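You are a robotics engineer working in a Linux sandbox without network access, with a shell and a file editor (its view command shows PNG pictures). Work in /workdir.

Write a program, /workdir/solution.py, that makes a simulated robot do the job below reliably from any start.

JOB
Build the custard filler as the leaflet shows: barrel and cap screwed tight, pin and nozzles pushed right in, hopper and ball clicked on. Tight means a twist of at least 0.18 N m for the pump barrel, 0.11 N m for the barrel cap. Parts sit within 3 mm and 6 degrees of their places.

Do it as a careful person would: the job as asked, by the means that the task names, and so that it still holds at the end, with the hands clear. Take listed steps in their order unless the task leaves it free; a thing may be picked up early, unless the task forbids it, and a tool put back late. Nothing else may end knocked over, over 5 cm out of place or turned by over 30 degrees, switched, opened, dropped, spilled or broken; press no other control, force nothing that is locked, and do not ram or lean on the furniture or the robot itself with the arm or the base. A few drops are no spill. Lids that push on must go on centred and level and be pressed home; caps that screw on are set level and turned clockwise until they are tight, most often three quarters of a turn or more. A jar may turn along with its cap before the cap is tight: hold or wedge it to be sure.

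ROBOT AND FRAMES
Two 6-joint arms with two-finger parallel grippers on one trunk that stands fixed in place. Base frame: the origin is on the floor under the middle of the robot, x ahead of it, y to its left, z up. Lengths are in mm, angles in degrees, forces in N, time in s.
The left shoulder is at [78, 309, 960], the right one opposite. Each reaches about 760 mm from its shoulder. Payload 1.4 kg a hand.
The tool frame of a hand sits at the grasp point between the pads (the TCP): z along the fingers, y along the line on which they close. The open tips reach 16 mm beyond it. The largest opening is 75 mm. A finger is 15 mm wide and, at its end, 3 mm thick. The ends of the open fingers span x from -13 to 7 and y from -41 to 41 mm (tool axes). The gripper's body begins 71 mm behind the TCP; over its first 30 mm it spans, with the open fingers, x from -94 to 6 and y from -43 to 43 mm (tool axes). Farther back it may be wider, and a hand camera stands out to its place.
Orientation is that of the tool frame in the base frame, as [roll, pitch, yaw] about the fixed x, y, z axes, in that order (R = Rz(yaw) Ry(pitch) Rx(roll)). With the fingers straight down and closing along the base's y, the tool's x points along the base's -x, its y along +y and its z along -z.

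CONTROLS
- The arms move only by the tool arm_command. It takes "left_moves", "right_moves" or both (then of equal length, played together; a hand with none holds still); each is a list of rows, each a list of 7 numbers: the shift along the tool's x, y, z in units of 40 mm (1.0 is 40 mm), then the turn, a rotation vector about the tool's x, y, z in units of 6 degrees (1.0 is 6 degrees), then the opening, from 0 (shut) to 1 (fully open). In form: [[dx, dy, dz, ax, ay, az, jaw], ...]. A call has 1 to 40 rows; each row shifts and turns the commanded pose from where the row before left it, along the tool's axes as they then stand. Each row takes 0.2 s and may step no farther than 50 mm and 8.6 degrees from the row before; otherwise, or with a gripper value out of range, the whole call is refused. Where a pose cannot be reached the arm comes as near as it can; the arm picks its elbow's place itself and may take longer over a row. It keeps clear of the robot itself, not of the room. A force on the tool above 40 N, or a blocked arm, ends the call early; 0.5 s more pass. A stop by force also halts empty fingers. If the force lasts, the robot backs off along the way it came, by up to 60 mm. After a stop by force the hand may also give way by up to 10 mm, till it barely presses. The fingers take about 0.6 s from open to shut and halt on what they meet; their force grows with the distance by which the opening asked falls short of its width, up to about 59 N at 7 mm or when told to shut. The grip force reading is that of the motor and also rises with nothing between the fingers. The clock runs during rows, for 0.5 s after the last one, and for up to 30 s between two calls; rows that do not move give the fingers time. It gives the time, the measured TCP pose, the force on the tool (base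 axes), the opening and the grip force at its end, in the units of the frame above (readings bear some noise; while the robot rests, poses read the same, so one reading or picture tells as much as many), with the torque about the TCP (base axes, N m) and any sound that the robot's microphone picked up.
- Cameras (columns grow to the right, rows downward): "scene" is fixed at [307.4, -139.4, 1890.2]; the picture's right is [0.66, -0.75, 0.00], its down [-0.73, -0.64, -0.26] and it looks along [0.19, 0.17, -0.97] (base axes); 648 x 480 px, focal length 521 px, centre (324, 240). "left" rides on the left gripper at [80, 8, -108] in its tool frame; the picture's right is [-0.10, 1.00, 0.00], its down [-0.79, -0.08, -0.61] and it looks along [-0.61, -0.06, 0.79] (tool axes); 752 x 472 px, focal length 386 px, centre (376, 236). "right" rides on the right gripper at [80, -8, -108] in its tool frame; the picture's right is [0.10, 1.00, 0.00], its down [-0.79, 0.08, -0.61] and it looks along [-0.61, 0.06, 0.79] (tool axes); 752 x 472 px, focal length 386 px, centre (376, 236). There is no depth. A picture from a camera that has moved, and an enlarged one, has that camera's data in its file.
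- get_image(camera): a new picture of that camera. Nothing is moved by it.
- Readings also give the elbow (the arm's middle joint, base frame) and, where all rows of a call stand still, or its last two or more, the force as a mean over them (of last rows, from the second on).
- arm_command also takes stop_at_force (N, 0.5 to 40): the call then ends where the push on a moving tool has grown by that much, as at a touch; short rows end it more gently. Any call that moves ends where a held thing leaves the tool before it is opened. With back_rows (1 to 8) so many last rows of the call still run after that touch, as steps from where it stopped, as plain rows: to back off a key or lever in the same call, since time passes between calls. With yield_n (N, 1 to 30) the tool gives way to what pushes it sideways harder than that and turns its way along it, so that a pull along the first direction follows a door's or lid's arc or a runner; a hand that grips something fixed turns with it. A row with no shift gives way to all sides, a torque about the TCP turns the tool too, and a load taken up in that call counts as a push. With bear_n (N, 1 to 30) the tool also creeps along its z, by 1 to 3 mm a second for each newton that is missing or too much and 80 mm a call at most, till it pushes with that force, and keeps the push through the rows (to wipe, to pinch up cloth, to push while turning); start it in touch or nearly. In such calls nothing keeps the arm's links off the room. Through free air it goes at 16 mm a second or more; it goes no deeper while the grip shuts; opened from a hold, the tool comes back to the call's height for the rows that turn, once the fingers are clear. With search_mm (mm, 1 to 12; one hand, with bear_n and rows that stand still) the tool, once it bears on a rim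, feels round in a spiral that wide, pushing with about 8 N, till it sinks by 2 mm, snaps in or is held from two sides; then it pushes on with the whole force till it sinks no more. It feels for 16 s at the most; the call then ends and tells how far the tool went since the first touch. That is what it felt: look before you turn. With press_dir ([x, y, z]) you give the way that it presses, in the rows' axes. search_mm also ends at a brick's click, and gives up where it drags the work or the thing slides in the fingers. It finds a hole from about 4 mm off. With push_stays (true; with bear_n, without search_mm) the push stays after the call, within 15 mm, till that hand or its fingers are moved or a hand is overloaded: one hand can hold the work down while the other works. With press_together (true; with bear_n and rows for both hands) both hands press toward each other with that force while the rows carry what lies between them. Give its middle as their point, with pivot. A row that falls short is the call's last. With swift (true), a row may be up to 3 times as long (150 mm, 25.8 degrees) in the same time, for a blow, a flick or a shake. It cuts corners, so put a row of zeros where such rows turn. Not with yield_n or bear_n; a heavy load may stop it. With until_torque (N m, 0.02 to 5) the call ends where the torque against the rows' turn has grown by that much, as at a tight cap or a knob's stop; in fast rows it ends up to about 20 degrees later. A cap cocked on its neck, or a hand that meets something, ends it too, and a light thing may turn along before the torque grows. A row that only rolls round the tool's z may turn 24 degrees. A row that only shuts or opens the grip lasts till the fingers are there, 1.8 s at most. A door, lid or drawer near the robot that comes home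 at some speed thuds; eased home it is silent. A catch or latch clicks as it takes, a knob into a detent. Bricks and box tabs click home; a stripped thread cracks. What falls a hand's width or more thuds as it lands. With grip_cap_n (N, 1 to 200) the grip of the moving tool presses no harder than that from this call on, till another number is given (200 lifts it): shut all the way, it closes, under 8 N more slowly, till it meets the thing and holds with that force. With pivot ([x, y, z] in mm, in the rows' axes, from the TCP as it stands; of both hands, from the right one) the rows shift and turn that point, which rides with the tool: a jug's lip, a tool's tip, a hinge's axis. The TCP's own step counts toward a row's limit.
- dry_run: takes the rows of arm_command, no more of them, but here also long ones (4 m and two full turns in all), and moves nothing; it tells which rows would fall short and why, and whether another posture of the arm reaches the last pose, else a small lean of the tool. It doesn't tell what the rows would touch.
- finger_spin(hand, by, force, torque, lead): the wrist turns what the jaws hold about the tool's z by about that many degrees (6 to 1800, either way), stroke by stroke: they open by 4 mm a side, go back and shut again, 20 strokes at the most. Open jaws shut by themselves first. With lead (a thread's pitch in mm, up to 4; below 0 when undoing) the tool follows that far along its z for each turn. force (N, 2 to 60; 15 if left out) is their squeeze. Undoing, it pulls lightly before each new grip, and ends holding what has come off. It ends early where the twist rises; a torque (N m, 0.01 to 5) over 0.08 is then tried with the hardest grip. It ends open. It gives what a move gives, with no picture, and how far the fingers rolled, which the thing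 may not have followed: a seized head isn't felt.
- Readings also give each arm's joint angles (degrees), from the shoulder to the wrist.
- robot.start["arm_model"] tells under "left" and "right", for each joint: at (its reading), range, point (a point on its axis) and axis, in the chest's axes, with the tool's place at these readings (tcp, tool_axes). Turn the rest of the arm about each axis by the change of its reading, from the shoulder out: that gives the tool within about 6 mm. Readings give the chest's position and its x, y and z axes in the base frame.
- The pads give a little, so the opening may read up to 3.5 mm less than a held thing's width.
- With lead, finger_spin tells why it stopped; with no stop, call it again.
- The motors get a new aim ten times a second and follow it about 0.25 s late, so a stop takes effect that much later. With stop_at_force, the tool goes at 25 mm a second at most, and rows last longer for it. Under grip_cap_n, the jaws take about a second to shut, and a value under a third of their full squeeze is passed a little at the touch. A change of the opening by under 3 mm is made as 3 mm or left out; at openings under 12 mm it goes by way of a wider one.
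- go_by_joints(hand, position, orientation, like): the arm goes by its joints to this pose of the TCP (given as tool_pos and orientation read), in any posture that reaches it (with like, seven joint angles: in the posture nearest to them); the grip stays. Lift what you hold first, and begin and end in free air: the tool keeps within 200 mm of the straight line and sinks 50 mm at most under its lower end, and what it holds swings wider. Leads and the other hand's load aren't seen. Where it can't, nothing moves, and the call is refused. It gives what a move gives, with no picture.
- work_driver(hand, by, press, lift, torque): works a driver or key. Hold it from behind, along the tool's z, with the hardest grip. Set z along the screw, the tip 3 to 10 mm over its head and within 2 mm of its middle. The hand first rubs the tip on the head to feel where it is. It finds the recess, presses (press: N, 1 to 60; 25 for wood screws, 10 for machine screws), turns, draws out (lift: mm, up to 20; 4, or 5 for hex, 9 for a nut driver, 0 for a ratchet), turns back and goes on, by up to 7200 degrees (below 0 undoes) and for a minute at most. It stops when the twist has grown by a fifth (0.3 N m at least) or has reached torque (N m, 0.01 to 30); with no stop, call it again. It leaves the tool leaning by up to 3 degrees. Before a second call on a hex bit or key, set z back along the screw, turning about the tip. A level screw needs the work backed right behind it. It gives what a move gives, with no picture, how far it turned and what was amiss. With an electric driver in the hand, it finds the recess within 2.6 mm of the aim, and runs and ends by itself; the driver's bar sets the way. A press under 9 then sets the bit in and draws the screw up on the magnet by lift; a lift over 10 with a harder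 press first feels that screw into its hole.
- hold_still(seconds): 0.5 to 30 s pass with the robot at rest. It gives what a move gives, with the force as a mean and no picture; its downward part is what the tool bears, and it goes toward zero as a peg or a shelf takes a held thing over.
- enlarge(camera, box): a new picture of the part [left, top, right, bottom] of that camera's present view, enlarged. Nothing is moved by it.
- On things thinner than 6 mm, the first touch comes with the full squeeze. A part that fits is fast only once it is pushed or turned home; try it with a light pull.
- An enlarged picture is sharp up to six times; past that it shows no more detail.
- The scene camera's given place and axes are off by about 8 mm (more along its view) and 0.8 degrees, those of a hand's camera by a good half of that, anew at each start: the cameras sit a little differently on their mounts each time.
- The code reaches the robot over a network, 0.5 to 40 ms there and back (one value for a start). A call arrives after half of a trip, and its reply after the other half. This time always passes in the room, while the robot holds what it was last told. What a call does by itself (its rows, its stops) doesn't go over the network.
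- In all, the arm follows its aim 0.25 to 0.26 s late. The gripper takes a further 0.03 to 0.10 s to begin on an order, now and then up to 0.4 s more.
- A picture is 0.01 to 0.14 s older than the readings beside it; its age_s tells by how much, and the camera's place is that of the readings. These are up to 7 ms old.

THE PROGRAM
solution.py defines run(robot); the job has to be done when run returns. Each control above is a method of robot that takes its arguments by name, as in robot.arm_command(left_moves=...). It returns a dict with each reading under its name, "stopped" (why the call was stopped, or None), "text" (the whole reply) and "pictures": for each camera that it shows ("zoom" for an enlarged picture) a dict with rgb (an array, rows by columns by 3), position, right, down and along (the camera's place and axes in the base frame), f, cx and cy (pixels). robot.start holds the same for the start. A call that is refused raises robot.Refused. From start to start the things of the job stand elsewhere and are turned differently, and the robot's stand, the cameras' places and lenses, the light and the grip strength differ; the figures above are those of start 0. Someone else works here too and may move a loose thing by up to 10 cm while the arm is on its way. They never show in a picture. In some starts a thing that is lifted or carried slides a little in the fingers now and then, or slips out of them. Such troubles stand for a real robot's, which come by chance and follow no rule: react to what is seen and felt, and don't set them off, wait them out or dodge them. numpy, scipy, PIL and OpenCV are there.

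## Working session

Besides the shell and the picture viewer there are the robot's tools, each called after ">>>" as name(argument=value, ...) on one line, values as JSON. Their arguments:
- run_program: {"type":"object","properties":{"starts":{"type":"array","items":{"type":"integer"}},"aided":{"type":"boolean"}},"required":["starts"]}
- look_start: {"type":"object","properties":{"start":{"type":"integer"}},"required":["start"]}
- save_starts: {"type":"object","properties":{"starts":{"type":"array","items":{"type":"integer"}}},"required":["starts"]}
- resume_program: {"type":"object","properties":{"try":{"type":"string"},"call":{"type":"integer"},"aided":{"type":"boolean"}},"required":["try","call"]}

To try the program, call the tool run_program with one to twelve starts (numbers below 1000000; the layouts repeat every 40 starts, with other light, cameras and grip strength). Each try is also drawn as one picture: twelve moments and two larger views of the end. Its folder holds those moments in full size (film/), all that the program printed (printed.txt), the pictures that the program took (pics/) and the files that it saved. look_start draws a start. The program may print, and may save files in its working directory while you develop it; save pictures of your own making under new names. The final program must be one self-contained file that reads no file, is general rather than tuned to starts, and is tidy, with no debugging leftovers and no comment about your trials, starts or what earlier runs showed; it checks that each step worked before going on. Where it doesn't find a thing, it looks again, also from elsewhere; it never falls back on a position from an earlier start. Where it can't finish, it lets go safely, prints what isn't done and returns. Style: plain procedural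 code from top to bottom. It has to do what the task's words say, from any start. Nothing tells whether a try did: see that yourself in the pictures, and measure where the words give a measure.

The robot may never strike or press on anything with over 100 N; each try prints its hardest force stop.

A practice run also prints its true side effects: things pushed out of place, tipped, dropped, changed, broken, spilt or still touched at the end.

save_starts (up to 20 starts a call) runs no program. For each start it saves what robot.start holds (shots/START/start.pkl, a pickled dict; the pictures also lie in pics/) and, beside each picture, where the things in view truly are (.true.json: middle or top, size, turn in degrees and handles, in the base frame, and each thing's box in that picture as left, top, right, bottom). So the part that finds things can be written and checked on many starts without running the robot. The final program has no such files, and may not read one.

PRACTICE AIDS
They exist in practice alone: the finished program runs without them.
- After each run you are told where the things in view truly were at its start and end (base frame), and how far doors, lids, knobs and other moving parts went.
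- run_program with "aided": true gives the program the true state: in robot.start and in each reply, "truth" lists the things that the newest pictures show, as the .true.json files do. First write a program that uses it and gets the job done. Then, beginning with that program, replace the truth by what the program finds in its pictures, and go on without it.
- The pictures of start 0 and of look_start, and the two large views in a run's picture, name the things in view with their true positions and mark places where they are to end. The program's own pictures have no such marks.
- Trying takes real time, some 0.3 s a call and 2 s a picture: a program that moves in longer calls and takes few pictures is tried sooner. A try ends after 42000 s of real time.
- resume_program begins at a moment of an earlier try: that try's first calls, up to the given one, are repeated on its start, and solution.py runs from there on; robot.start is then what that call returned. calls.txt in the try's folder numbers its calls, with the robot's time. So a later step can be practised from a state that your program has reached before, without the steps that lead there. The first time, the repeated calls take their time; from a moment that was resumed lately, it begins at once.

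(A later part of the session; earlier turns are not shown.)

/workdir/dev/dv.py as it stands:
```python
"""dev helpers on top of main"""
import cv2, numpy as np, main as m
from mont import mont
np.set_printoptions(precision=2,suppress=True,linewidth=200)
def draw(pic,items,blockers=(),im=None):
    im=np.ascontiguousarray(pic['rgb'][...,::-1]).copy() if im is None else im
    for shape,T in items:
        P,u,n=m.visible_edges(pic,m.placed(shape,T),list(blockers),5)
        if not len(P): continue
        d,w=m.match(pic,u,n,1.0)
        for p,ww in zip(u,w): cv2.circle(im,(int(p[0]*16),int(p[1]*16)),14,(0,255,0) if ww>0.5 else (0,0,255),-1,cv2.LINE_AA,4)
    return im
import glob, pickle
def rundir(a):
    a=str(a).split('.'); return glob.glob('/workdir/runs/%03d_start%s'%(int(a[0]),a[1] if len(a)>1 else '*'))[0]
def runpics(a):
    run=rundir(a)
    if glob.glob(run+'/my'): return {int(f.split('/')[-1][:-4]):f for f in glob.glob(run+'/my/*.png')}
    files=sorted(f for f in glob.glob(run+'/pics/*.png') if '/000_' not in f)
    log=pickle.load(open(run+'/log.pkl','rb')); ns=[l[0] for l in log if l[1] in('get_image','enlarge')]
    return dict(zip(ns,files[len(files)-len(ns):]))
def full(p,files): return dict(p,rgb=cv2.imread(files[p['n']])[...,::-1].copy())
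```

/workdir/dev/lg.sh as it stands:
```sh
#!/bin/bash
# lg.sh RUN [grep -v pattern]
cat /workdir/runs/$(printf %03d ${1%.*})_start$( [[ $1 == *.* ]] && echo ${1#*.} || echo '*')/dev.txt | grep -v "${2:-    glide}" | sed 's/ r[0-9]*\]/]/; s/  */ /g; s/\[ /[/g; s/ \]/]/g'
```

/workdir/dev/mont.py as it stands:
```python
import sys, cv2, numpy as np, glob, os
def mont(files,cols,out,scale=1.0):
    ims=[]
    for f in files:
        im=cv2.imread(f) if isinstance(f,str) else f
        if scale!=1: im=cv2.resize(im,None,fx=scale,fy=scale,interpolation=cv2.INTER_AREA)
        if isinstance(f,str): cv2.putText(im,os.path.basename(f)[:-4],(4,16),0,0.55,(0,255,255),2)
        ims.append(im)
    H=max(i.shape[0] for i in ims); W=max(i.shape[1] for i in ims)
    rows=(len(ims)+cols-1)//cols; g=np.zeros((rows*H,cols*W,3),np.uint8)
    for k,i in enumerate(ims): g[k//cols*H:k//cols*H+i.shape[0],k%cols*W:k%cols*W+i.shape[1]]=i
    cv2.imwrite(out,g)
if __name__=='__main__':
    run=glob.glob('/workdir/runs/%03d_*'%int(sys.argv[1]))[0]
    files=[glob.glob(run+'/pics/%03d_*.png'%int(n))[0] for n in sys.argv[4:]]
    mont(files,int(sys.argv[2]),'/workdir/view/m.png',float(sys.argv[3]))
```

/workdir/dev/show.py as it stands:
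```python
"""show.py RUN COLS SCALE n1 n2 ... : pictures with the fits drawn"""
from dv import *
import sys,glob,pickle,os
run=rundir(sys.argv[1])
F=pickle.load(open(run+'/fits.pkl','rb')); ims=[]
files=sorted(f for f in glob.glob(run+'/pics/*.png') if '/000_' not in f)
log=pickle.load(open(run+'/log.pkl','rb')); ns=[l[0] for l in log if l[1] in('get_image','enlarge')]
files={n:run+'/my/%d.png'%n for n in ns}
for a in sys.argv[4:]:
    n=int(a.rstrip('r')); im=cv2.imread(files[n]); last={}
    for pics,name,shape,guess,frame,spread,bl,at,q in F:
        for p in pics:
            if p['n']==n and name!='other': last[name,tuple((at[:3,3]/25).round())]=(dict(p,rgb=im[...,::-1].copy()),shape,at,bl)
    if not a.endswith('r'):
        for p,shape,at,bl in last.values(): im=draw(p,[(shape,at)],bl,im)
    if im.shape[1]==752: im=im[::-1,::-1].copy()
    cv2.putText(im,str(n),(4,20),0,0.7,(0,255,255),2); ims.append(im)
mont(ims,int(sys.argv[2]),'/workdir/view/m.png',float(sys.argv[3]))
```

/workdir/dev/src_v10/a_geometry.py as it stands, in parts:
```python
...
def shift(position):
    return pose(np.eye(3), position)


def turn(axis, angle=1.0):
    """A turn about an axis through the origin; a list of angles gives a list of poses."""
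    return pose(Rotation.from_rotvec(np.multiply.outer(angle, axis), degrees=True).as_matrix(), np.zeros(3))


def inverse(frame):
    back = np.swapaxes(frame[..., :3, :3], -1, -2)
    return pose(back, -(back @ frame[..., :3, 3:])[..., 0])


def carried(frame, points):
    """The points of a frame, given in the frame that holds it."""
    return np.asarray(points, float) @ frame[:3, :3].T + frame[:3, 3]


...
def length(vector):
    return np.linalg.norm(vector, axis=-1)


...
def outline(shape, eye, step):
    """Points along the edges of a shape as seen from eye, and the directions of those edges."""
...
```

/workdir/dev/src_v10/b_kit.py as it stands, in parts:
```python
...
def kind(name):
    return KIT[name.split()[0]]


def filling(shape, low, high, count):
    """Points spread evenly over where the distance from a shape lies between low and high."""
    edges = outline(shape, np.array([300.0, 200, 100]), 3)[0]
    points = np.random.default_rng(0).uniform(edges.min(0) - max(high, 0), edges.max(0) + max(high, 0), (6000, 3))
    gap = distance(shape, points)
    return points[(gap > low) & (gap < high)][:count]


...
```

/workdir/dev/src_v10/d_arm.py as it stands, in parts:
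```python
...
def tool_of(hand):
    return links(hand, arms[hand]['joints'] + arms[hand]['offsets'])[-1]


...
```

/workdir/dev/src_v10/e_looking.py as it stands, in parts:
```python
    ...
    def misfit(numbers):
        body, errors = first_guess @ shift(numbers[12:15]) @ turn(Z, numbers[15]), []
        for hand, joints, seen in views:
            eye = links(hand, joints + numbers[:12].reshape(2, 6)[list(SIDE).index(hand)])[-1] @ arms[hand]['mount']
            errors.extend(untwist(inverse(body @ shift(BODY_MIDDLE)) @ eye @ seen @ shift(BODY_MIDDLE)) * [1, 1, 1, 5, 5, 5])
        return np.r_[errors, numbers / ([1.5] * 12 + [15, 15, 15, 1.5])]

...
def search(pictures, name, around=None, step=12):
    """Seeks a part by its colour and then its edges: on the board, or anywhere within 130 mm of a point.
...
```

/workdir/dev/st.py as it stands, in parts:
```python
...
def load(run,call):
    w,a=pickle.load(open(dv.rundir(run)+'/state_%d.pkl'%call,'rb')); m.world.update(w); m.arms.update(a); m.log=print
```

View /workdir/view/m.png

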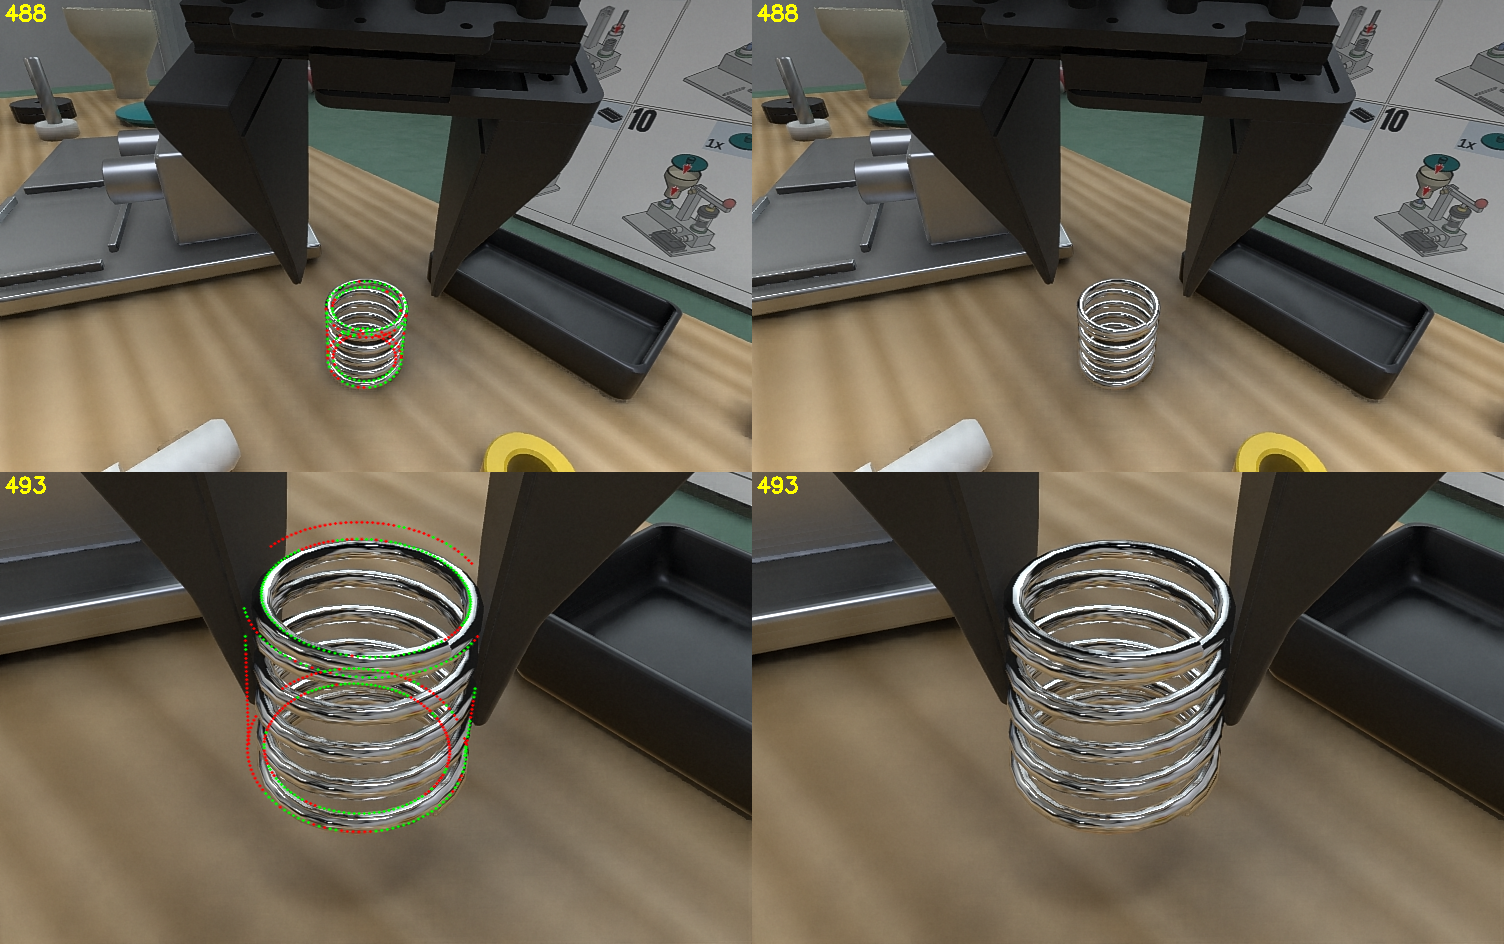

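```bash
cd /workdir/dev; cat > t16.py <<'E'
from dv import *
import sys
def case(run,n):
    F=pickle.load(open(rundir(run)+'/fits.pkl','rb')); files=runpics(run)
    pics,name,shape,guess,frame,spread,bl,at,q=[f for f in F if f[1]=='spring' and f[0][0]['n']==n][0]
    return full(pics[0],files),at,bl
for run,n in (('61.4',488),('61.4',493),('61.7',513),('61.7',518),('61.19',None),('61.12',None)):
    if n is None:
        F=pickle.load(open(rundir(run)+'/fits.pkl','rb')); ns=sorted({f[0][0]['n'] for f in F if f[1]=='spring' and len(f[0])==1})[1:3]
    else: ns=[n]
    for n in ns:
        p,at,bl=case(run,n); shape=m.kind('spring')['shape']
        mid=m.carried(at,[0,0,15]); ray=mid-p['pose'][:3,3]; d=m.length(ray); ray/=d
        out=[]
        for s in range(-18,13,3):
            g=m.shift(s*ray)@at
            r,q=m.fit([p],shape,g,m.shift(m.carried(g,[0,0,15])),[1,1,1,1,1,0],bl)
            out.append('%.0f:%.2f'%((r[:3,3]-at[:3,3])@ray,q))
        print(run,n,'d %.0f f %.0f'%(d,p['f']),' '.join(out))
E
python3 t16.py
```

```text
61.4 488 d 166 f 386 -15:0.41 -12:0.42 -10:0.45 -7:0.51 -5:0.50 -2:0.49 0:0.53 3:0.48 6:0.47 8:0.47 11:0.48
61.4 493 d 149 f 968 -17:0.39 -15:0.43 -14:0.41 -6:0.54 -5:0.52 -5:0.51 1:0.50 3:0.49 3:0.49 9:0.45 11:0.44
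61.7 513 d 161 f 386 -14:0.42 -12:0.44 -10:0.44 -4:0.50 -3:0.53 -1:0.55 -0:0.55 1:0.54 3:0.52 8:0.49 12:0.49
61.7 518 d 151 f 980 -19:0.38 -14:0.42 -14:0.40 -4:0.56 -4:0.56 -4:0.55 -3:0.53 -1:0.53 6:0.48 7:0.46 9:0.45
61.19 437 d 153 f 386 -15:0.38 -13:0.38 -10:0.39 -5:0.48 -3:0.52 -1:0.54 -0:0.52 1:0.53 3:0.50 7:0.45 10:0.47
61.19 442 d 139 f 898 -18:0.28 -12:0.36 -10:0.35 -11:0.37 -3:0.48 -2:0.50 -2:0.49 -1:0.50 8:0.44 9:0.44 11:0.45
61.12 615 d 154 f 386 -17:0.40 -11:0.44 -10:0.46 -4:0.50 -3:0.52 -2:0.53 -0:0.53 3:0.53 5:0.52 8:0.50 12:0.46
61.12 620 d 143 f 916 -17:0.35 -16:0.35 -9:0.39 -7:0.45 -1:0.55 -1:0.56 -1:0.56 -1:0.56 9:0.49 9:0.49 9:0.48
```

```bash
cd /workdir/dev; ./lg.sh 61.12 "    glide\|  fit" | awk -F'[][ ]' '($2>=1195 && $2<=1356)' | cut -c1-130; grep -l "STATE tray" ../runs/0[45]*/dev.txt
```

```text
[1195 1503s] TRUTH body [466.0, -16.0, 855.0] -91.0 0 []
[1195 1503s] STATE ball
[1195 1503s] grasp tray right tilt 30 1.09 1.1
[1206 1517s] pick miss [-0.6 1.3 -1.1 -0.3 0. -0.1]
[1207 1520s] gap 2.3 for 2.4 [-2. 0.5 -0.6 0.1 -0.4 -0.1]
[1214 1528s] look tray [-1.6 -47.5 45.9 -0.6 -0.9 0.3] verr [-1.3 -2.1 1.9]
[1220 1533s] look tray [-0.5 -0.7 11.7 -0.7 0.1 0.3] verr [-0.3 -0.3 -0.3]
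[1220 1533s] trim [-4.23 0.79] 6.7
[1221 1534s] trim [-0.77 -0.61] 8.4
[1222 1536s] trim [0.35 -0.39] 9.3
[1223 1537s] dip 0.0 [-0.6 1.8 4.9 -0.8 -0.4 0.3]
[1224 1542s] rock [0.2 4. 4. 0.6 -0.4 -0.2]
[1227 1543s] look tray [0.1 4.5 4.9 0.9 0.2 -0.2] verr [-0.6 -0.3 -0.1]
[1233 1548s] look tray [-0.6 -1.5 13.5 -0.2 -0.6 0.3] verr [-0.5 -0.2 -0.5]
[1233 1548s] trim [-5.84 1.29] 8.5
[1234 1550s] trim [-0.19 -0.68] 11.9
[1235 1552s] trim [0.47 0.31] 12.7
[1236 1553s] dip 0.0 [-3. 2.3 3.9 -0.4 -1.3 0.2]
[1237 1558s] rock [-3.1 3.8 4.2 1.2 -0.2 0.2]
[1240 1559s] look tray [-3.6 4.1 5.1 1.1 0.6 -0.] verr [-0.2 -0.7 0.1]
[1246 1564s] look tray [-1.6 -0.3 12.9 -0. -0.9 0.4] verr [-0.5 -0. -0.1]
[1246 1564s] trim [-5.13 1.64] 7.9
[1247 1565s] trim [1.91 0.52] 11.2
[1248 1567s] trim [0.43 -0.71] 11.3
[1249 1568s] trim [1.17 -0.12] 11.5
[1250 1569s] trim [-1.28 -0.12] 11.4
[1251 1571s] trim [-0.2 -0.12] 12.3
[1252 1572s] dip 1.2 [-2. 3.4 4. -0.2 -1.9 0.2]
[1253 1577s] rock [-3.4 3. 3.9 1.1 -0.1 0.3]
[1256 1578s] look tray [-3.8 2.7 5.3 1.1 0.7 0.1] verr [-0.4 -1.2 0.3]
[1262 1583s] look tray [0.7 -2. 13. 0. -0.7 0.3] verr [-0.2 -0.7 -0.]
[1262 1583s] trim [-5.56 0.33] 8.0
[1263 1585s] trim [1.26 0.32] 11.6
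[1264 1586s] trim [0.94 0.54] 12.4
[1265 1588s] trim [1.69 -0.44] 13.5
[1266 1589s] trim [-0.44 -0.] 13.5
[1267 1590s] dip -1.2 [-0.5 0.4 4.4 -0.8 -1.6 0.3]
[1268 1595s] rock [-0.8 2.6 4.3 0.7 -0.7 0.2]
[1271 1596s] look tray [-1. 2.5 3.6 4.7 -0. 0.1] verr [0.3 -2. 0.6]
[1277 1602s] look tray [-2.5 1.6 12. 0.7 -0.9 0.7] verr [-0.4 -0.2 0.]
[1277 1602s] trim [-0.62 1.34] 7.0
[1278 1603s] trim [1.77 1.] 8.4
[1279 1605s] trim [1.87 0.2] 10.3
[1280 1606s] trim [-2.02 0.19] 10.0
[1281 1607s] trim [-0.25 0.19] 12.2
[1282 1609s] dip 0.0 [-1.2 1. 4.3 -0.8 -2.1 0.8]
[1283 1613s] rock [-4. 3.8 4. 1.1 0.3 0.4]
[1286 1614s] look tray [-4.9 4.2 5.2 2. 0.8 0.1] verr [-0.4 -0.7 0.2]
[1292 1620s] look tray [-1.8 6.4 21.8 1. -0.4 -0.1] verr [-0.5 0.6 -0.2]
[1297 1624s] look tray [-2.1 8.5 21.6 1.6 -0. -0.6] verr [-0.7 0.6 -0.4]
[1302 1628s] look tray [-0.2 -3.2 7.1 -1.1 0.2 0.5] verr [-0. 0.3 0.1]
[1307 1632s] look tray [-2.4 7.5 21.9 1.4 -0.2 -0.5] verr [-0.1 0.6 -0.1]
[1307 1632s] trim [-2.46 -1.57] 16.8
[1308 1634s] trim [-2.35 -1.57] 18.2
[1309 1635s] trim [-2.74 -1.15] 18.5
[1310 1636s] trim [-2.73 -1.11] 18.6
[1311 1637s] trim [-2.64 -0.84] 18.8
[1312 1639s] trim [-2.55 -0.08] 18.8
[1313 1640s] trim [-2.6 -0.09] 18.8
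[1315 1644s] STOPPED stopped in row 5 (right hand): the arm was blocked (hand on something outside); the commanded pose is now the
[1315 1644s] dip 2.4 [-0.3 7. 22.9 0.8 -0.9 -1.2]
[1316 1648s] rock [1.9 -7.2 5.8 -1.5 -1. 0.5]
[1319 1649s] look tray [2.2 -7.4 5.6 -1.1 -0.7 0.4] verr [0.2 0.1 -0.4]
[1320 1651s] RESYNC [0.1 -1.4 -1. 0.8 -0. -0.]
[1326 1655s] look tray [1.3 -7.6 8.5 -1.4 -0.1 0.7] verr [-0.6 -0.1 -0.5]
[1331 1659s] look tray [0.9 -6.7 10.2 -1.2 -0.5 0.5] verr [-0. -0.3 0.2]
[1336 1663s] look tray [1.5 -5.3 13.1 -0.3 0.2 0.5] verr [-0.3 -0. -0.9]
[1341 1667s] look tray [1.4 -4. 13.3 -0.3 -0.1 -0.2] verr [-0.4 -0.7 0.3]
[1341 1667s] trim [-6.46 0.67] 8.3
[1342 1668s] trim [-0.97 -0.72] 10.6
[1343 1670s] trim [2.17 -0.51] 13.6
[1344 1671s] trim [-0.11 -0.52] 13.8
[1345 1673s] dip -2.4 [1.3 -1.7 3.1 -1. -0.9 -0.2]
[1346 1677s] rock [0.9 -0.1 -0.6 0. -0.5 0.]
[1349 1678s] look tray [0.8 1. -0.4 0.3 0.1 0.1] verr [0. 0.2 -0.4]
[1349 1678s] STATE entered tray
[1355 1683s] look tray 
[1355 1683s] SEATED tray 0.79 [1.4 0. 0.5 0.3 -0.8 -0.2] verr [0.5 -0.7 0.5]
[1355 1683s] TRUTH body [466.0, -16.0, 855.0] -91.0 0 [('drip catcher', [61, -91, 21], 1, 0)]
[1355 1683s] STATE tray
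[1355 1683s] grasp nozzle 1 right tilt 46 1.08 1.1
../runs/040_start0/dev.txt
../runs/055_start1/dev.txt
```

```bash
cd /workdir/dev; for s in 19 12; do echo == $s; ./lg.sh 61.$s "    glide\|  fit\|trim" | awk '/STATE collar/{f=1} /STATE handle/{f=0} f' | cut -c1-110; done;  ./lg.sh 61.12 "    glide\|  fit\|trim" | awk '/STATE pin/{f=1} /STATE ball/{f=0} f' | cut -c1-110
```

```text
== 19
[777 1033s] STATE collar
[777 1033s] grasp handle right tilt 38 1.12 1.12
[788 1046s] pick miss [1.1 1. 1.1 -0.2 0.2 0.]
[789 1048s] gap 6.9 for 8 [0.1 0.7 1.4 -0. -0.1 -0.1]
[796 1056s] look handle [16. -54.4 52.9 -0.1 -1.7 2.9] verr [0.8 -0.2 0.8]
[802 1061s] look handle [1.4 -6.2 21.9 8.3 -0.4 1.4] verr [0.6 -1.9 1.6]
[807 1065s] look handle [-1.8 -3.3 26. 9.5 -0.7 0.3] verr [0.4 -1.5 0.7]
[812 1068s] look handle [1.1 -1.8 28.8 10. -0.4 0.2] verr [0.4 -1.1 0.3]
[815 1073s] dip 0.0 [-3.9 0.4 21. 11. -1.1 0.]
[816 1075s] wipe [-3.7 -3.8 22.6 11.5 0.6 -0.6]
[817 1078s] straight [-6.9 -3.3 18.5 1.2 1.3 0.1]
[818 1082s] rock [-3. -5.6 18.3 0.3 -0.2 0.3]
[821 1084s] look handle [-1.6 -1.1 20.4 1.2 0.6 -0.6] verr [-0.2 -0.9 0.9]
[827 1089s] look handle [-1.2 -5.1 22. 9.1 -1. 0.3] verr [-0. -1.2 1.1]
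[832 1092s] look handle [1.2 -0.6 23. 9.7 -0.8 -0.1] verr [0.3 -1.1 0.8]
[837 1096s] look handle [-0.3 -0.5 30.8 10. -0.3 -0.] verr [-0.1 -1. 0.1]
[838 1098s] dip 0.0 [-3.2 -0.6 20.2 9.3 -0.7 0.3]
[839 1100s] wipe [-5.5 -3.7 22.3 11.5 0.9 -0.4]
[840 1103s] straight [-5.7 -3. 18.7 1.3 1.4 -0.1]
[841 1107s] rock [-2.9 -4.2 18.2 0.4 -0. 0.2]
[844 1108s] look handle [-1.9 -1.1 20.4 1.2 0.7 -0.5] verr [0.4 -0.8 0.8]
[850 1113s] look handle [-3.5 -4. 26.7 9.6 -0.4 0.3] verr [0.7 -1.2 0.2]
[855 1116s] look handle [-0.6 -0.3 25.8 9.7 -0.4 0.3] verr [0.6 -0.5 0.3]
[860 1120s] look handle [-0.9 0.2 30.2 10.1 -0. -0.3] verr [0.4 -0.6 0.2]
[861 1122s] dip 1.2 [-4. -1.9 19.6 9.2 -0.5 0.1]
[862 1123s] wipe [-2.3 -5.7 21.4 10.8 0.7 -0.3]
[863 1126s] straight [-5.7 -5. 17.9 0.7 1. -0.1]
[864 1131s] rock [-3.4 -6.4 17.5 0.2 -0.3 0.5]
[867 1132s] look handle [-2.8 -6.6 20.9 0.7 0.5 1.4] verr [0.6 -0.4 0.6]
[868 1133s] RESYNC [-0.2 1.5 -3.8 1.3 -0. -0.2]
[874 1137s] look handle [-1.6 -1.6 28.8 10. -0.4 0.5] verr [0.7 -0.7 0.3]
[878 1143s] dip -1.2 [1.9 -1.3 13.8 8.5 -2.1 0.2]
[879 1145s] wipe [1. -2.4 16.8 10.6 0.1 -0.6]
[880 1148s] straight [2.6 -2.5 7.2 -0.3 -0.5 -0.5]
[883 1149s] look handle [2.3 -0.3 8.3 -0. -0.6 -0.7] verr [-0.5 0. 0.1]
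[883 1149s] STATE entered handle
[884 1150s] feed -1 [-0.1 1.7 -0.9 0. -0.2 0.3] [1.1 0. 2.6]
[887 1151s] look handle [-0.2 -0.1 -0.3 0.2 0.1 0.8] verr [0.1 -0.3 0.9]
[887 1151s] centre [0.2 0.1 0.3]
[893 1156s] look handle 
[893 1156s] SEATED handle 0.76 [0.3 -0.5 -0.1 0.5 -0.1 0.8] verr [-0.5 -0.8 1.2]
[893 1156s] TRUTH body [459.0, 80.0, 855.0] -89.0 0 [('pump handle', [59, 1, 201], 1, 0)]
== 12
[952 1213s] STATE collar
[952 1213s] grasp handle right tilt 34 1.12 1.12
[963 1227s] pick miss [0.2 1.6 1. -0.4 0.3 -0.2]
[964 1228s] gap 6.8 for 8 [-0.9 0.9 1.5 -0.2 -0. -0.4]
[971 1237s] look handle [0.2 -51.7 54.6 -1.3 -0.9 0.7] verr [-0. -0.8 0.7]
[977 1242s] look handle [0.8 -5.6 21.5 7.9 -1.3 -0.1] verr [-0.7 -1. 0.9]
[982 1246s] look handle [0.6 -1.9 21.5 9.1 -0.6 -0.2] verr [-0.7 -1.5 0.2]
[987 1249s] look handle [-0.4 -2.6 27.7 10. -0.6 0.2] verr [-0.7 -0.9 0.3]
[992 1257s] dip 0.0 [-0.3 0.7 18.4 10.9 -0.8 -0.2]
[993 1258s] wipe [-0.4 -2.5 18.7 11.5 0.2 -0.5]
[994 1261s] straight [3.1 -4.1 4.5 -0. -0.1 -0.7]
[997 1262s] look handle [3.6 -1.3 6.1 0.3 0.3 -1.8] verr [-0.6 -2.3 1.]
[997 1262s] STATE entered handle
[998 1264s] feed -1 [1.2 -0.7 0.2 0.2 -0. -0.3] [-2. -1.2 -0.7]
[1001 1265s] look handle [1.4 -0.5 0.1 0.4 -0.1 -0.3] verr [0.3 -1.9 1.4]
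[1001 1265s] centre [-1.4 0.5 -0.1]
[1007 1269s] look handle 
[1007 1269s] SEATED handle 0.75 [1.5 0.1 -0.2 0.6 0.5 -0.3] verr [0.4 -1.2 0.5]
[1007 1269s] TRUTH body [464.0, -16.0, 855.0] -91.0 0 [('pump handle', [60, 1, 201], 0, 0)]
[1101 1412s] STATE pin
[1101 1412s] grasp ball right tilt 30 1.1 1.08
[1112 1428s] pick miss [-1.3 -0.3 1.1 0.1 0. -0.2]
[1113 1429s] gap 30.4 for 32 [-1.7 -0.7 1.4 0.2 -0.1 -0.2]
[1120 1436s] look ball [22.3 -37.2 60.5 1.2 0.1 -1.6] [1.7 0.2 -0.7] verr 
[1121 1438s] RESYNC [0.1 1.9 -3.6 2.1 -0.5 -0.]
[1127 1442s] look ball [1.1 -1.6 25.9 -0.7 -0.8 -0.1] [2. 0. -0.5] verr 
[1131 1448s] dip 0.0 [0.1 0.1 11.9 -3.2 -1.6 0.1]
[1134 1449s] look ball [-0.1 -0. 13.3 -3.1 -1.5 0.] [2.5 -0.6 -0.3] verr 
[1140 1454s] look ball [-0.5 -1. 27.7 -0. -0.5 0.] [2.4 -0.6 -0.4] verr 
[1142 1457s] dip 0.0 [-0.2 0.5 11.1 -1.9 -1.6 -0.1]
[1145 1458s] look ball [-0.4 0.8 12.6 -1.8 -1.6 -0.2] [2.7 -0.7 -0.2] verr 
[1151 1464s] look ball [-0.5 0. 25.4 -0.2 -0.1 0.1] [2.4 -0.6 -0.5] verr 
[1155 1470s] dip 1.2 [-0.9 1.3 9.3 -2.6 -1. 0.2]
[1158 1470s] look ball [-1.1 1.3 10.7 -2.4 -0.9 0.] [2.4 -0.5 -0.3] verr 
[1158 1470s] STATE entered ball
[1159 1472s] feed -0.5 [-2.3 1.7 1.3 -0.6 -0.5 -0.5] [3.6 0.7 0.6]
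[1163 1475s] look ball [-0.7 1.4 -0.1 -1.2 -1.3 -0.2] [2.2 -1.1 -0.6] verr 
[1163 1475s] PUSH 4 [-0.7 1.4 -0.1 -1.2 -1.3 -0.2] [0.88 0.08 3.46] 20.0
[1163 1475s] TRUTH body [466.0, -16.0, 855.0] -91.0 0 []
[1167 1478s] look ball [-0.8 1.7 -0.6 -1.2 -1.4 0.] [2.1 -1.3 -0.6] verr 
[1167 1478s] PUSH 8 [-0.8 1.7 -0.6 -1.2 -1.4 0.] [0.72 0.1 7.75] 41.0
[1167 1478s] TRUTH body [466.0, -16.0, 855.0] -91.0 0 []
[1171 1482s] look ball [-0.8 1.8 -1. -1.1 -1.5 -0.] [2.2 -1.4 -0.6] verr 
[1171 1482s] PUSH 12 [-0.8 1.8 -1. -1.1 -1.5 -0.] [-0.95 -0.58 11.01] 61.0
[1171 1482s] TRUTH body [466.0, -16.0, 855.0] -91.0 0 []
[1175 1485s] look ball [-0.6 1.8 -1.1 -1.1 -2.1 0.1] [2.2 -1.5 -1.2] verr 
[1175 1485s] PUSH 16 [-0.6 1.8 -1.1 -1.1 -2.1 0.1] [0.41 -0.35 15.24] 81.0
[1175 1485s] TRUTH body [466.0, -16.0, 855.0] -91.0 0 []
[1179 1488s] look ball [-0.6 1.8 -1.2 -1.5 -2. -0.] [2.2 -1.4 -1.4] verr 
[1179 1488s] PUSH 20 [-0.6 1.8 -1.2 -1.5 -2. -0.] [-1.67 -1.41 18.33] 99.0
[1179 1488s] TRUTH body [466.0, -16.0, 855.0] -91.0 0 []
[1183 1491s] look ball [-0.6 1.7 -1.2 -1.6 -2.2 -0.2] [1.9 -1.1 -1.9] verr 
[1183 1491s] PUSH 24 [-0.6 1.7 -1.2 -1.6 -2.2 -0.2] [-0.69 -1.47 22.56] 115.0
[1183 1491s] TRUTH body [466.0, -16.0, 855.0] -91.0 0 []
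[1187 1495s] look ball [-0.5 1.7 -1.2 -1.5 -2.1 -0.2] [1.6 -0.9 -2.2] verr 
[1187 1495s] PUSH 28 [-0.5 1.7 -1.2 -1.5 -2.1 -0.2] [-0.3 -1.53 25.25] 131.0
[1187 1495s] TRUTH body [466.0, -16.0, 855.0] -91.0 0 []
[1188 1497s] SOUND heard: snap
[1192 1500s] look ball [-0.5 0.9 -1.1 -1.9 -0.6 -1.] [1.5 -0.7 -0.9] verr 
[1192 1500s] centre [-1. -0.2 2.]
[1195 1503s] TRUTH body [466.0, -16.0, 855.0] -91.0 0 []
```

```bash
cd /workdir/dev; for s in 12 19 7 4; do echo == $s; ./lg.sh 61.$s "    glide\|  fit\|trim" | grep "stroke\|SEATED cap\|SEATED barrel" | awk '/stroke/{printf "%s/%s:%s ", $4,$5,$7} /SEATED/{if ($4!=last) printf "\n%s ", $4; last=$4; gsub(/[][]/,""); printf "(%s) ", $8}'; echo; done
```

```text
== 12

barrel (6.8) (6.) 13.5/16:0.09 (5.) 13.5/16:0.07 (4.2) 13.5/16:0.02 (3.3) 13.5/16:0.10 (2.2) 13.5/16:0.04 (1.9) 13.5/16:0.06 (1.1) 13.5/16:0.07 (0.5) 13.5/16:0.01 (-0.3) 23.4/4:0.55 (1.2) 23.4/4:0.47 (1.) 
cap (6.1) (6.7) 8.25/16:0.08 (6.4) 8.25/16:-0.01 (5.2) 8.25/16:0.07 (4.3) 8.25/16:0.08 (3.1) 8.25/16:0.05 (2.4) 8.25/16:0.05 (1.8) 8.25/16:0.07 (0.7) 8.25/16:0.17 (-0.2) 14.3/4:0.14 (-0.5) 14.3/4:0.19 (-0.6) 14.3/4:0.24 (-0.3) 14.3/4:0.17 (-0.3) 14.3/4:0.23 (-1.1) 14.3/4:0.20 (-1.1) 14.3/4:0.24 (-0.3) 14.3/4:0.28 (-0.3) 
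== 19

barrel (3.5) (6.3) 13.5/16:0.11 (5.4) 13.5/16:0.06 (4.6) 13.5/16:0.06 (3.5) 13.5/16:0.15 (3.2) 13.5/16:0.07 (2.5) 13.5/16:0.04 (1.8) 13.5/16:0.09 (1.2) 13.5/16:0.11 (0.2) 23.4/4:0.54 (0.4) 23.4/4:0.41 (0.7) 
cap (5.7) (6.4) 8.25/16:0.05 (6.2) 8.25/16:0.08 (4.8) 8.25/16:0.09 (4.1) 8.25/16:0.04 (3.2) 8.25/16:0.09 (2.2) 8.25/16:0.05 (2.3) 8.25/16:0.06 (0.3) 14.3/4:0.09 (0.) 14.3/4:0.06 (-0.) 14.3/4:0.06 (-0.1) 14.3/4:0.17 (-0.7) 14.3/4:0.21 (-0.8) 14.3/4:0.34 (-0.7) 14.3/4:0.38 (-0.4) 
== 7

barrel (5.5) (6.3) 13.5/15:0.06 (6.5) 13.5/15:0.08 (5.7) 13.5/15:0.06 (5.8) 13.5/15:0.10 (4.9) 13.5/15:0.07 (3.1) 13.5/15:0.09 (3.1) 13.5/15:0.04 (3.1) 13.5/15:0.08 (2.9) 13.5/15:0.15 (1.9) 13.5/15:0.08 (0.9) 13.5/15:0.08 (1.4) 23.4/4:0.51 (0.9) 23.4/4:0.39 (0.9) 
== 4

barrel (6.2) (6.6) 13.5/20:0.13 (5.7) 13.5/20:0.10 (4.7) 13.5/20:0.09 (3.7) 13.5/20:0.02 (2.7) 13.5/20:0.13 (1.6) 13.5/20:0.04 (0.6) 13.5/20:0.01 (0.5) 23.4/4:0.77 (-1.4) 23.4/4:0.42 (-1.6) 
```

```bash
cd /workdir/dev; cat > t17.py <<'E'
import pickle,sys,glob,re,numpy as np,dv,main as m
for run in sys.argv[1:]:
  for d in sorted(glob.glob('/workdir/runs/%03d_start*'%int(run))):
    L=open(d+'/dev.txt').read().split('\n')
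    for i,l in enumerate(L):
        if 'STATE entered ring' in l:
            n=int(l[1:].split()[0]); w,a=pickle.load(open(d+'/state_%d.pkl'%n,'rb')); m.world.update(w); m.arms.update(a)
            h=[h for h in a if a[h]['held']][0]; B=m.inverse(w['body']); T=B@m.tool_of(h); R=T@a[h]['grip']
            low=m.carried(m.inverse(R)@T,m.FINGER[0]); low=low[low[:,2].argmin()]
            nxt=[x for x in L[i:] if 'SEATED ring' in x][0]; k=L.index(nxt,i)
            feeds=[re.sub(r'\s+',' ',x.split('] ',1)[1]).split('] [')[0] for x in L[i:k] if 'feed' in x]
            print(d[-10:],n,'low',(R[:3,:3]@low).round(1),'z',low[2].round(1),'tilt',round(np.degrees(np.arccos(-T[2,2]))),'mis',m.misfit(h,a[h]['held']).round(0),len(feeds),feeds[-1:] ,'->',re.sub(r'\s+',' ',nxt.split('SEATED')[1].split('verr')[0][12:]))
E
python3 t17.py 58 59 60 61
```

```text
058_start2 109 low [-20.5  -2.    7.2] z 6.4 tilt 30 mis [-0.  1. 14.  0.  2. -1.] 0 [] ->  [ 0. 0.5 0.3 0.3 -0.2 -0. ] 
058_start2 150 low [19.9 -3.9  5.8] z 5.6 tilt 47 mis [ 1.  1. 14. -0. -0.  0.] 0 [] ->  [ 0.3 0.3 0.3 0.4 0.1 -0. ] 
058_start3 109 low [-20.1  -0.6   7.8] z 6.3 tilt 30 mis [-0.  0. 15. -1.  4. -1.] 0 [] ->  [-0.5 -0. 0.5 0.3 -0. -0. ] 
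058_start3 146 low [20.5 -3.2  4.9] z 6.0 tilt 47 mis [ 1.  1. 16. -1.  3.  0.] 0 [] ->  [-0.2 -0.2 8.8 -8.4 9.4 0. ] 
058_start5 109 low [-20.4  -5.3   8. ] z 6.9 tilt 31 mis [-1. -0. 14.  2.  4. -0.] 0 [] ->  [ 0.4 -1.1 13.8 2.2 27.3 -0.3] 
058_start5 320 low [-19.3  -7.2   5.5] z 3.8 tilt 43 mis [-1. -1. 15.  0.  5. -1.] 0 [] ->  [ 0.1 0.2 12. -6.4 21.5 1. ] 
058_start5 384 low [18.3 -8.   5.9] z 4.4 tilt 46 mis [ 1. -1. 14. -1. -4.  0.] 0 [] ->  [-0.2 0.8 0.4 0.4 -0. -0. ] 
59_start10 117 low [-20.3   1.7   8. ] z 7.2 tilt 38 mis [-1.  1. 12.  3.  2. -0.] 0 [] ->  [ 0.6 1. 0.3 0.2 -0.1 -0. ] 
59_start10 161 low [19.2 -7.1  7.2] z 7.5 tilt 46 mis [ 1. -0. 13.  0.  1.  0.] 0 [] ->  [-0.4 0.8 0.4 0.4 0. -0. ] 
59_start17 117 low [-18.4  -8.5   4.5] z 3.1 tilt 46 mis [-1. -1. 17.  2.  5. -1.] 8 ['feed 14 [ 0.1 -0.6 17.8 0.2 0.2 -0.4'] ->  [ -0.1 -0.4 9. -13.1 -4.3 -0. ] 
59_start17 186 low [ 16.2 -13.    6. ] z 4.3 tilt 26 mis [ 1. -0. 15. -3. -4.  0.] 0 [] ->  [0.5 0.4 0.4 0.7 0.2 0. ] 
059_start6 108 low [-20.6  -4.3   5.9] z 5.0 tilt 32 mis [-0.  2. 14.  1.  3. -1.] 0 [] ->  [ 0.1 0.7 11.7 16. 1.6 0. ] 
059_start7 113 low [-19.7   4.5   6.6] z 4.9 tilt 41 mis [-0.  1. 13.  2.  4. -0.] 0 [] ->  [ 0.3 0.1 11.7 4.7 23.6 -0.7] 
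059_start7 205 low [17.4 -9.8  6.3] z 4.7 tilt 50 mis [ 1. -0. 14. -2. -4.  0.] 0 [] ->  [-0.5 0.1 8.4 -0.2 9.2 -0. ] 
61_start12 112 low [-21.1  -5.6   4.7] z 3.7 tilt 24 mis [-1.  1. 17.  1.  3.  0.] 8 ['feed 14 [-0.7 0.7 16.9 0.3 0. 0.1'] ->  [ -0.5 -0.1 12.6 -0.9 -25.6 -0.2] 
61_start12 227 low [18.2 -8.6  6. ] z 4.8 tilt 70 mis [ 1.  1. 14. -1. -3. -0.] 0 [] ->  [ 3.6 -1.7 12.8 -5.2 -16.5 0.1] 
61_start12 352 low [18.5 -8.6  4. ] z 3.7 tilt 49 mis [ 1.  1. 16.  0. -1. -1.] 0 [] ->  [-0.3 0.5 0.3 0.3 -0.1 -0. ] 
61_start19 116 low [-19.9  -6.    6. ] z 4.8 tilt 32 mis [ 0.  1. 16.  0.  4.  0.] 0 [] ->  [-0.4 0.5 0.4 0.3 -0.1 -0. ] 
61_start19 204 low [ 17.7 -11.5   5.9] z 5.6 tilt 30 mis [-1.  0. 16. -1. -1. -1.] 0 [] ->  [-0.6 0.6 0.4 0.3 0.1 -0. ] 
061_start4 130 low [-14.8 -14.9   6. ] z 5.3 tilt 30 mis [-0. -1. 15.  1.  4.  0.] 0 [] ->  [-0.1 -0.2 0.5 0.7 0.3 0. ] 
061_start4 207 low [-0.7 20.7  1.8] z 1.7 tilt 50 mis [-1.  1. 18.  0.  0. -0.] 8 ['feed 14 [-1.2 0.8 17.8 0.3 0.4 -0.1'] ->  [ -0.2 0.3 12.4 -22.5 -7.2 1.1] 
061_start7 115 low [-20.4   3.4   3.6] z 3.4 tilt 39 mis [ 2.  2. 18.  0.  0.  0.] 8 ['feed 14 [ 1.4 2.4 18.4 0.4 -0.1 0.1'] ->  [ -0.1 0.1 11.3 -12.6 12.3 -0. ] 
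061_start7 219 low [ 17.5 -11.7   6.3] z 6.2 tilt 50 mis [-1.  0. 15.  1. -1. -0.] 0 [] ->  [ 0.3 -0.1 0.3 0.3 -0.2 0. ] 
```

```bash
cd /workdir/dev; cat > t18.py <<'E'
import pickle,sys,glob,re,numpy as np
part=sys.argv[1]
def nums(s): return np.array([float(x) for x in re.findall(r'-?\d+\.\d*',s[s.rindex('['):])])
for run in sys.argv[2:]:
  for d in sorted(glob.glob('/workdir/runs/%03d_start*'%int(run))):
    L=open(d+'/dev.txt').read().split('\n'); tilt=None; cur=None
    for i,l in enumerate(L):
        g=re.search(r'grasp (\w+).* tilt (\d+)',l)
        if g: cur,tilt=g.group(1),int(g.group(2))
        if 'pick miss' in l and cur==part and 'stroke' not in ' '.join(L[i:i+4]):
            t=np.radians(tilt); down=np.array([np.sin(t),0,np.cos(t)]); back=np.array([np.cos(t),0,-np.sin(t)])
            F=[x for x in L[i:i+9] if 'fit '+part in x]; F=[x for x in F if x.split()[0]==F[0].split()[0]]
            if not F: continue
            q=[float(re.search(r'q (\S+)',x).group(1)) for x in F]; s=nums(F[int(np.argmax(q))]); a,b=nums(l),nums(L[i+1])
            print(d[-11:],l.split()[0],tilt,'miss down %.1f shut %.1f | seen down %.1f back %.1f pitch %.1f | depth err %.1f'%(a[:3]@down,b[:3]@down,s[:3]@down,s[:3]@back,s[4],b[:3]@down-s[:3]@down),q[0],max(q))
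E
python3 t18.py ring 59 60 61; python3 t18.py spring 59 61
```

```text
059_start10 [87 26 miss down 0.0 shut 1.1 | seen down 1.2 back -2.0 pitch 12.3 | depth err -0.1 0.15 0.77
059_start10 [134 46 miss down 1.0 shut 1.9 | seen down -0.3 back -0.6 pitch 0.5 | depth err 2.2 0.3 0.73
059_start17 [81 46 miss down 1.8 shut 3.4 | seen down -0.3 back 0.8 pitch 0.1 | depth err 3.8 0.25 0.77
059_start17 [163 26 miss down 3.0 shut 2.5 | seen down -0.3 back -2.7 pitch -0.1 | depth err 2.9 0.12 0.79
/059_start6 [87 26 miss down 1.3 shut 2.1 | seen down 1.0 back -1.6 pitch 5.5 | depth err 1.1 0.17 0.79
/059_start6 [209 46 miss down -6.3 shut -6.1 | seen down 0.6 back 0.8 pitch -0.1 | depth err -6.7 0.7 0.7
/059_start6 [223 18 miss down -10.9 shut -12.1 | seen down 15.7 back -3.6 pitch -6.6 | depth err -27.9 0.11 0.32
/059_start6 [242 18 miss down -10.7 shut -11.5 | seen down 7.2 back 2.0 pitch 11.1 | depth err -18.7 0.09 0.16
/059_start6 [261 18 miss down -12.2 shut -15.0 | seen down -0.2 back -0.7 pitch 0.0 | depth err -14.8 0.69 0.69
/059_start6 [275 18 miss down -11.3 shut -12.6 | seen down 20.4 back -11.4 pitch 12.7 | depth err -33.0 0.06 0.14
/059_start6 [293 18 miss down -11.7 shut -13.1 | seen down 7.9 back -0.3 pitch 12.6 | depth err -21.0 0.1 0.2
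/059_start6 [312 18 miss down -10.5 shut -11.5 | seen down 2.5 back 3.8 pitch 2.6 | depth err -14.0 0.08 0.15
/059_start6 [333 18 miss down -3.8 shut -3.2 | seen down 0.8 back 1.3 pitch -0.1 | depth err -4.0 0.7 0.7
/059_start6 [347 18 miss down -11.3 shut -12.7 | seen down 12.3 back -8.4 pitch 15.0 | depth err -25.0 0.13 0.18
/059_start6 [366 18 miss down -11.5 shut -12.9 | seen down 7.5 back -0.6 pitch 8.8 | depth err -20.4 0.09 0.15
/059_start6 [385 18 miss down -11.5 shut -13.0 | seen down 6.4 back 3.4 pitch 17.9 | depth err -19.4 0.06 0.22
/059_start6 [404 18 miss down -11.7 shut -12.7 | seen down 12.4 back -5.5 pitch 22.4 | depth err -25.2 0.09 0.13
/059_start6 [423 18 miss down -11.4 shut -12.3 | seen down 14.4 back 3.8 pitch -4.6 | depth err -26.7 0.07 0.18
/059_start6 [441 18 miss down -10.6 shut -12.5 | seen down 12.7 back 0.3 pitch -10.5 | depth err -25.3 0.13 0.35
/059_start6 [462 18 miss down -11.7 shut -12.8 | seen down 13.2 back -6.4 pitch 17.2 | depth err -26.0 0.09 0.17
/059_start6 [481 18 miss down -11.4 shut -12.5 | seen down 12.9 back -4.1 pitch 19.7 | depth err -25.4 0.08 0.14
/059_start6 [500 18 miss down -10.8 shut -12.1 | seen down 17.3 back -6.0 pitch 3.1 | depth err -29.3 0.07 0.18
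/059_start6 [518 18 miss down -10.9 shut -12.4 | seen down 8.4 back -2.5 pitch 14.8 | depth err -20.8 0.09 0.21
/059_start6 [537 18 miss down -11.2 shut -11.5 | seen down 18.0 back -0.2 pitch -1.5 | depth err -29.5 0.11 0.16
/059_start6 [556 18 miss down -10.0 shut -11.4 | seen down 10.9 back -0.2 pitch -7.8 | depth err -22.3 0.14 0.22
/059_start6 [575 18 miss down -4.0 shut -3.5 | seen down 0.9 back 1.1 pitch -0.1 | depth err -4.3 0.69 0.69
059_start10 [417 30 miss down 2.7 shut 4.7 | seen down -1.1 back 0.2 pitch 0.5 | depth err 5.7 0.41 0.47
059_start17 [429 22 miss down -0.3 shut 0.2 | seen down -3.8 back 2.9 pitch -0.6 | depth err 4.0 0.44 0.46
/059_start7 [567 30 miss down 1.4 shut 4.0 | seen down -1.1 back -0.3 pitch 0.1 | depth err 5.1 0.44 0.47
061_start12 [616 26 miss down 2.5 shut 3.4 | seen down -0.5 back 0.5 pitch 0.3 | depth err 3.9 0.43 0.56
061_start19 [438 38 miss down 1.2 shut -1.3 | seen down -2.2 back 1.3 pitch 0.2 | depth err 0.8 0.33 0.51
/061_start4 [489 22 miss down 1.3 shut 2.7 | seen down -5.1 back 3.6 pitch -1.4 | depth err 7.8 0.37 0.52
/061_start7 [514 30 miss down 5.7 shut 5.6 | seen down -1.9 back 2.3 pitch 0.7 | depth err 7.6 0.42 0.54Traceback (most recent call last):
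  File "/workdir/dev/t18.py", line 15, in <module>
    print(d[-11:],l.split()[0],tilt,'miss down %.1f shut %.1f | seen down %.1f back %.1f pitch %.1f | depth err %.1f'%(a[:3]@down,b[:3]@down,s[:3]@down,s[:3]@back,s[4],b[:3]@down-s[:3]@down),q[0],max(q))
                                                                                                                                  ~~~~~^~~~~
ValueError: matmul: Input operand 1 has a mismatch in its core dimension 0, with gufunc signature (n?,k),(k,m?)->(n?,m?) (size 3 is different from 0)
```

```bash
cd /workdir/dev; cat > t19.py <<'E'
import numpy as np, main as m
for k,p in m.KIT.items():
    e=m.outline(p['shape'],5000*m.X,1)[0]; T=m.turn(m.X,np.arange(-180,180))
    ins=m.filling(p['shape'],-99,0,3000); c=ins.mean(0)
    h=T[:,2,:3]@c-(e@T[:,2,:3].T).min(0)
    st=np.flatnonzero((h<np.roll(h,1))&(h<=np.roll(h,-1)))
    top=np.flatnonzero((h>np.roll(h,1))&(h>=np.roll(h,-1)))
    print(k,c.round(1),p['middle'].round(1),[(int(i-180),round(h[i],1)) for i in st],'topple',[int(i-180) for i in top if 0<i-180<90])
E
python3 t19.py; python3 show.py 61.19 2 0.8 919r 922r; cp ../view/m.png ../view/a.png; python3 show.py 61.7 2 0.8 524r 527r 2>&1 | tail -1; ls ../runs/061_start7/my | sort -n | awk '$1+0>515 && $1+0<545' | tr '\n' ' '
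```

```text
hopper [ 0.5  0.  71.1] [-6.5  1.4 64.1] [(-180, np.float64(37.7)), (-70, np.float64(45.2)), (0, np.float64(71.1)), (70, np.float64(45.2))] topple [17]
lid [ 1.4  0.4 10.8] [4.9 4.6 9.6] [(-180, np.float64(19.2)), (0, np.float64(3.8))] topple [86]
tray [ 0.8 -0.2  9. ] [-1.7  4.   8.9] [(-180, np.float64(9.0)), (-90, np.float64(28.3)), (0, np.float64(8.6)), (90, np.float64(27.9))] topple [78]
handle [60.1  0.1  0.4] [55.5  1.   0.2] [(-180, np.float64(23.6)), (-90, np.float64(7.5)), (0, np.float64(8.0)), (90, np.float64(7.7))] topple [44]
cap [0.1 0.2 9. ] [1.7 1.4 9.5] [(-180, np.float64(9.0)), (-90, np.float64(27.5)), (0, np.float64(8.8)), (90, np.float64(27.8))] topple [73]
ball [ 0.5  0.2 15.1] [ 0.6  0.  16. ] [(-178, np.float64(16.3)), (-175, np.float64(16.3)), (-171, np.float64(16.3)), (-168, np.float64(16.3)), (-161, np.float64(16.3)), (-158, np.float64(16.3)), (-154, np.float64(16.3)), (-151, np.float64(16.3)), (-148, np.float64(16.3)), (-144, np.float64(16.3)), (-141, np.float64(16.3)), (-137, np.float64(16.2)), (-134, np.float64(16.2)), (-131, np.float64(16.2)), (-127, np.float64(16.2)), (-124, np.float64(16.2)), (-121, np.float64(16.2)), (-117, np.float64(16.2)), (-114, np.float64(16.2)), (-110, np.float64(16.2)), (-107, np.float64(16.2)), (-104, np.float64(16.3)), (-100, np.float64(16.3)), (-97, np.float64(16.3)), (-94, np.float64(16.3)), (-90, np.float64(16.3)), (-87, np.float64(16.3)), (-83, np.float64(16.3)), (-80, np.float64(16.3)), (-73, np.float64(16.3)), (-70, np.float64(16.3)), (-63, np.float64(16.4)), (-56, np.float64(16.4)), (-53, np.float64(16.4)), (-46, np.float64(16.4)), (-39, np.float64(16.5)), (-29, np.float64(16.5)), (-22, np.float64(16.5)), (-19, np.float64(16.6)), (-12, np.float64(16.6)), (-5, np.float64(16.6)), (-2, np.float64(16.6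)), (5, np.float64(16.7)), (8, np.float64(16.7)), (12, np.float64(16.7)), (15, np.float64(16.7)), (22, np.float64(16.7)), (25, np.float64(16.7)), (29, np.float64(16.7)), (32, np.float64(16.7)), (36, np.float64(16.7)), (39, np.float64(16.7)), (42, np.float64(16.7)), (46, np.float64(16.7)), (49, np.float64(16.7)), (53, np.float64(16.7)), (56, np.float64(16.7)), (59, np.float64(16.8)), (63, np.float64(16.7)), (66, np.float64(16.7)), (70, np.float64(16.7)), (73, np.float64(16.7)), (77, np.float64(16.7)), (80, np.float64(16.7)), (83, np.float64(16.7)), (87, np.float64(16.7)), (90, np.float64(16.7)), (94, np.float64(16.7)), (97, np.float64(16.7)), (100, np.float64(16.7)), (104, np.float64(16.7)), (107, np.float64(16.7)), (114, np.float64(16.6)), (117, np.float64(16.6)), (124, np.float64(16.6)), (131, np.float64(16.6)), (141, np.float64(16.5)), (148, np.float64(16.5)), (158, np.float64(16.4)), (165, np.float64(16.4)), (168, np.float64(16.4)), (175, np.float64(16.4))] topple [4, 7, 11, 14, 21, 24, 28, 31, 34, 38, 41, 44, 48, 51, 54, 58, 61, 64, 68, 71, 74, 78, 81, 84, 88]
ring [ 0.  -0.1  4.1] [1.3 1.1 3.6] [(-180, np.float64(3.9)), (-90, np.float64(24.1)), (0, np.float64(3.7)), (90, np.float64(23.9))] topple [81]
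collar [0.2 0.  7. ] [2.5 0.5 6.9] [(-180, np.float64(7.0)), (-90, np.float64(13.0)), (0, np.float64(6.8)), (90, np.float64(13.0))] topple [62]
cone [0.1 0.1 9.4] [ 1.1  0.6 10.2] [(-180, np.float64(15.6)), (-103, np.float64(8.8)), (0, np.float64(9.4)), (103, np.float64(9.1))] topple [42]
pin [0.1 1.8 0.1] [-0.1  7.   0.7] [(-173, np.float64(8.4)), (-90, np.float64(40.2)), (-7, np.float64(8.6)), (90, np.float64(17.8))] topple [66]
nozzle [ 0.  -5.3  0. ] [-1.4 -6.6 -0.5] [(-180, np.float64(9.8)), (-90, np.float64(27.8)), (0, np.float64(9.8)), (90, np.float64(55.3))] topple [88]
piston [ 0.2  0.2 19.3] [-1.1  2.4 21.6] [(-180, np.float64(53.7)), (-100, np.float64(15.1)), (0, np.float64(19.2)), (100, np.float64(15.5))] topple [41]
spring [ 0.1  0.1 14.8] [ 0.7  1.1 14.3] [(-180, np.float64(15.2)), (-90, np.float64(15.7)), (0, np.float64(14.8)), (90, np.float64(15.9))] topple [45]
barrel [-0.   0.1 36.8] [ 0.6  0.3 33.6] [(-180, np.float64(38.2)), (-90, np.float64(21.9)), (0, np.float64(36.6)), (90, np.float64(22.1))] topple [31]
KeyError: 524
518.png 527.png 530.png 533.png 538.png 541.png 
```

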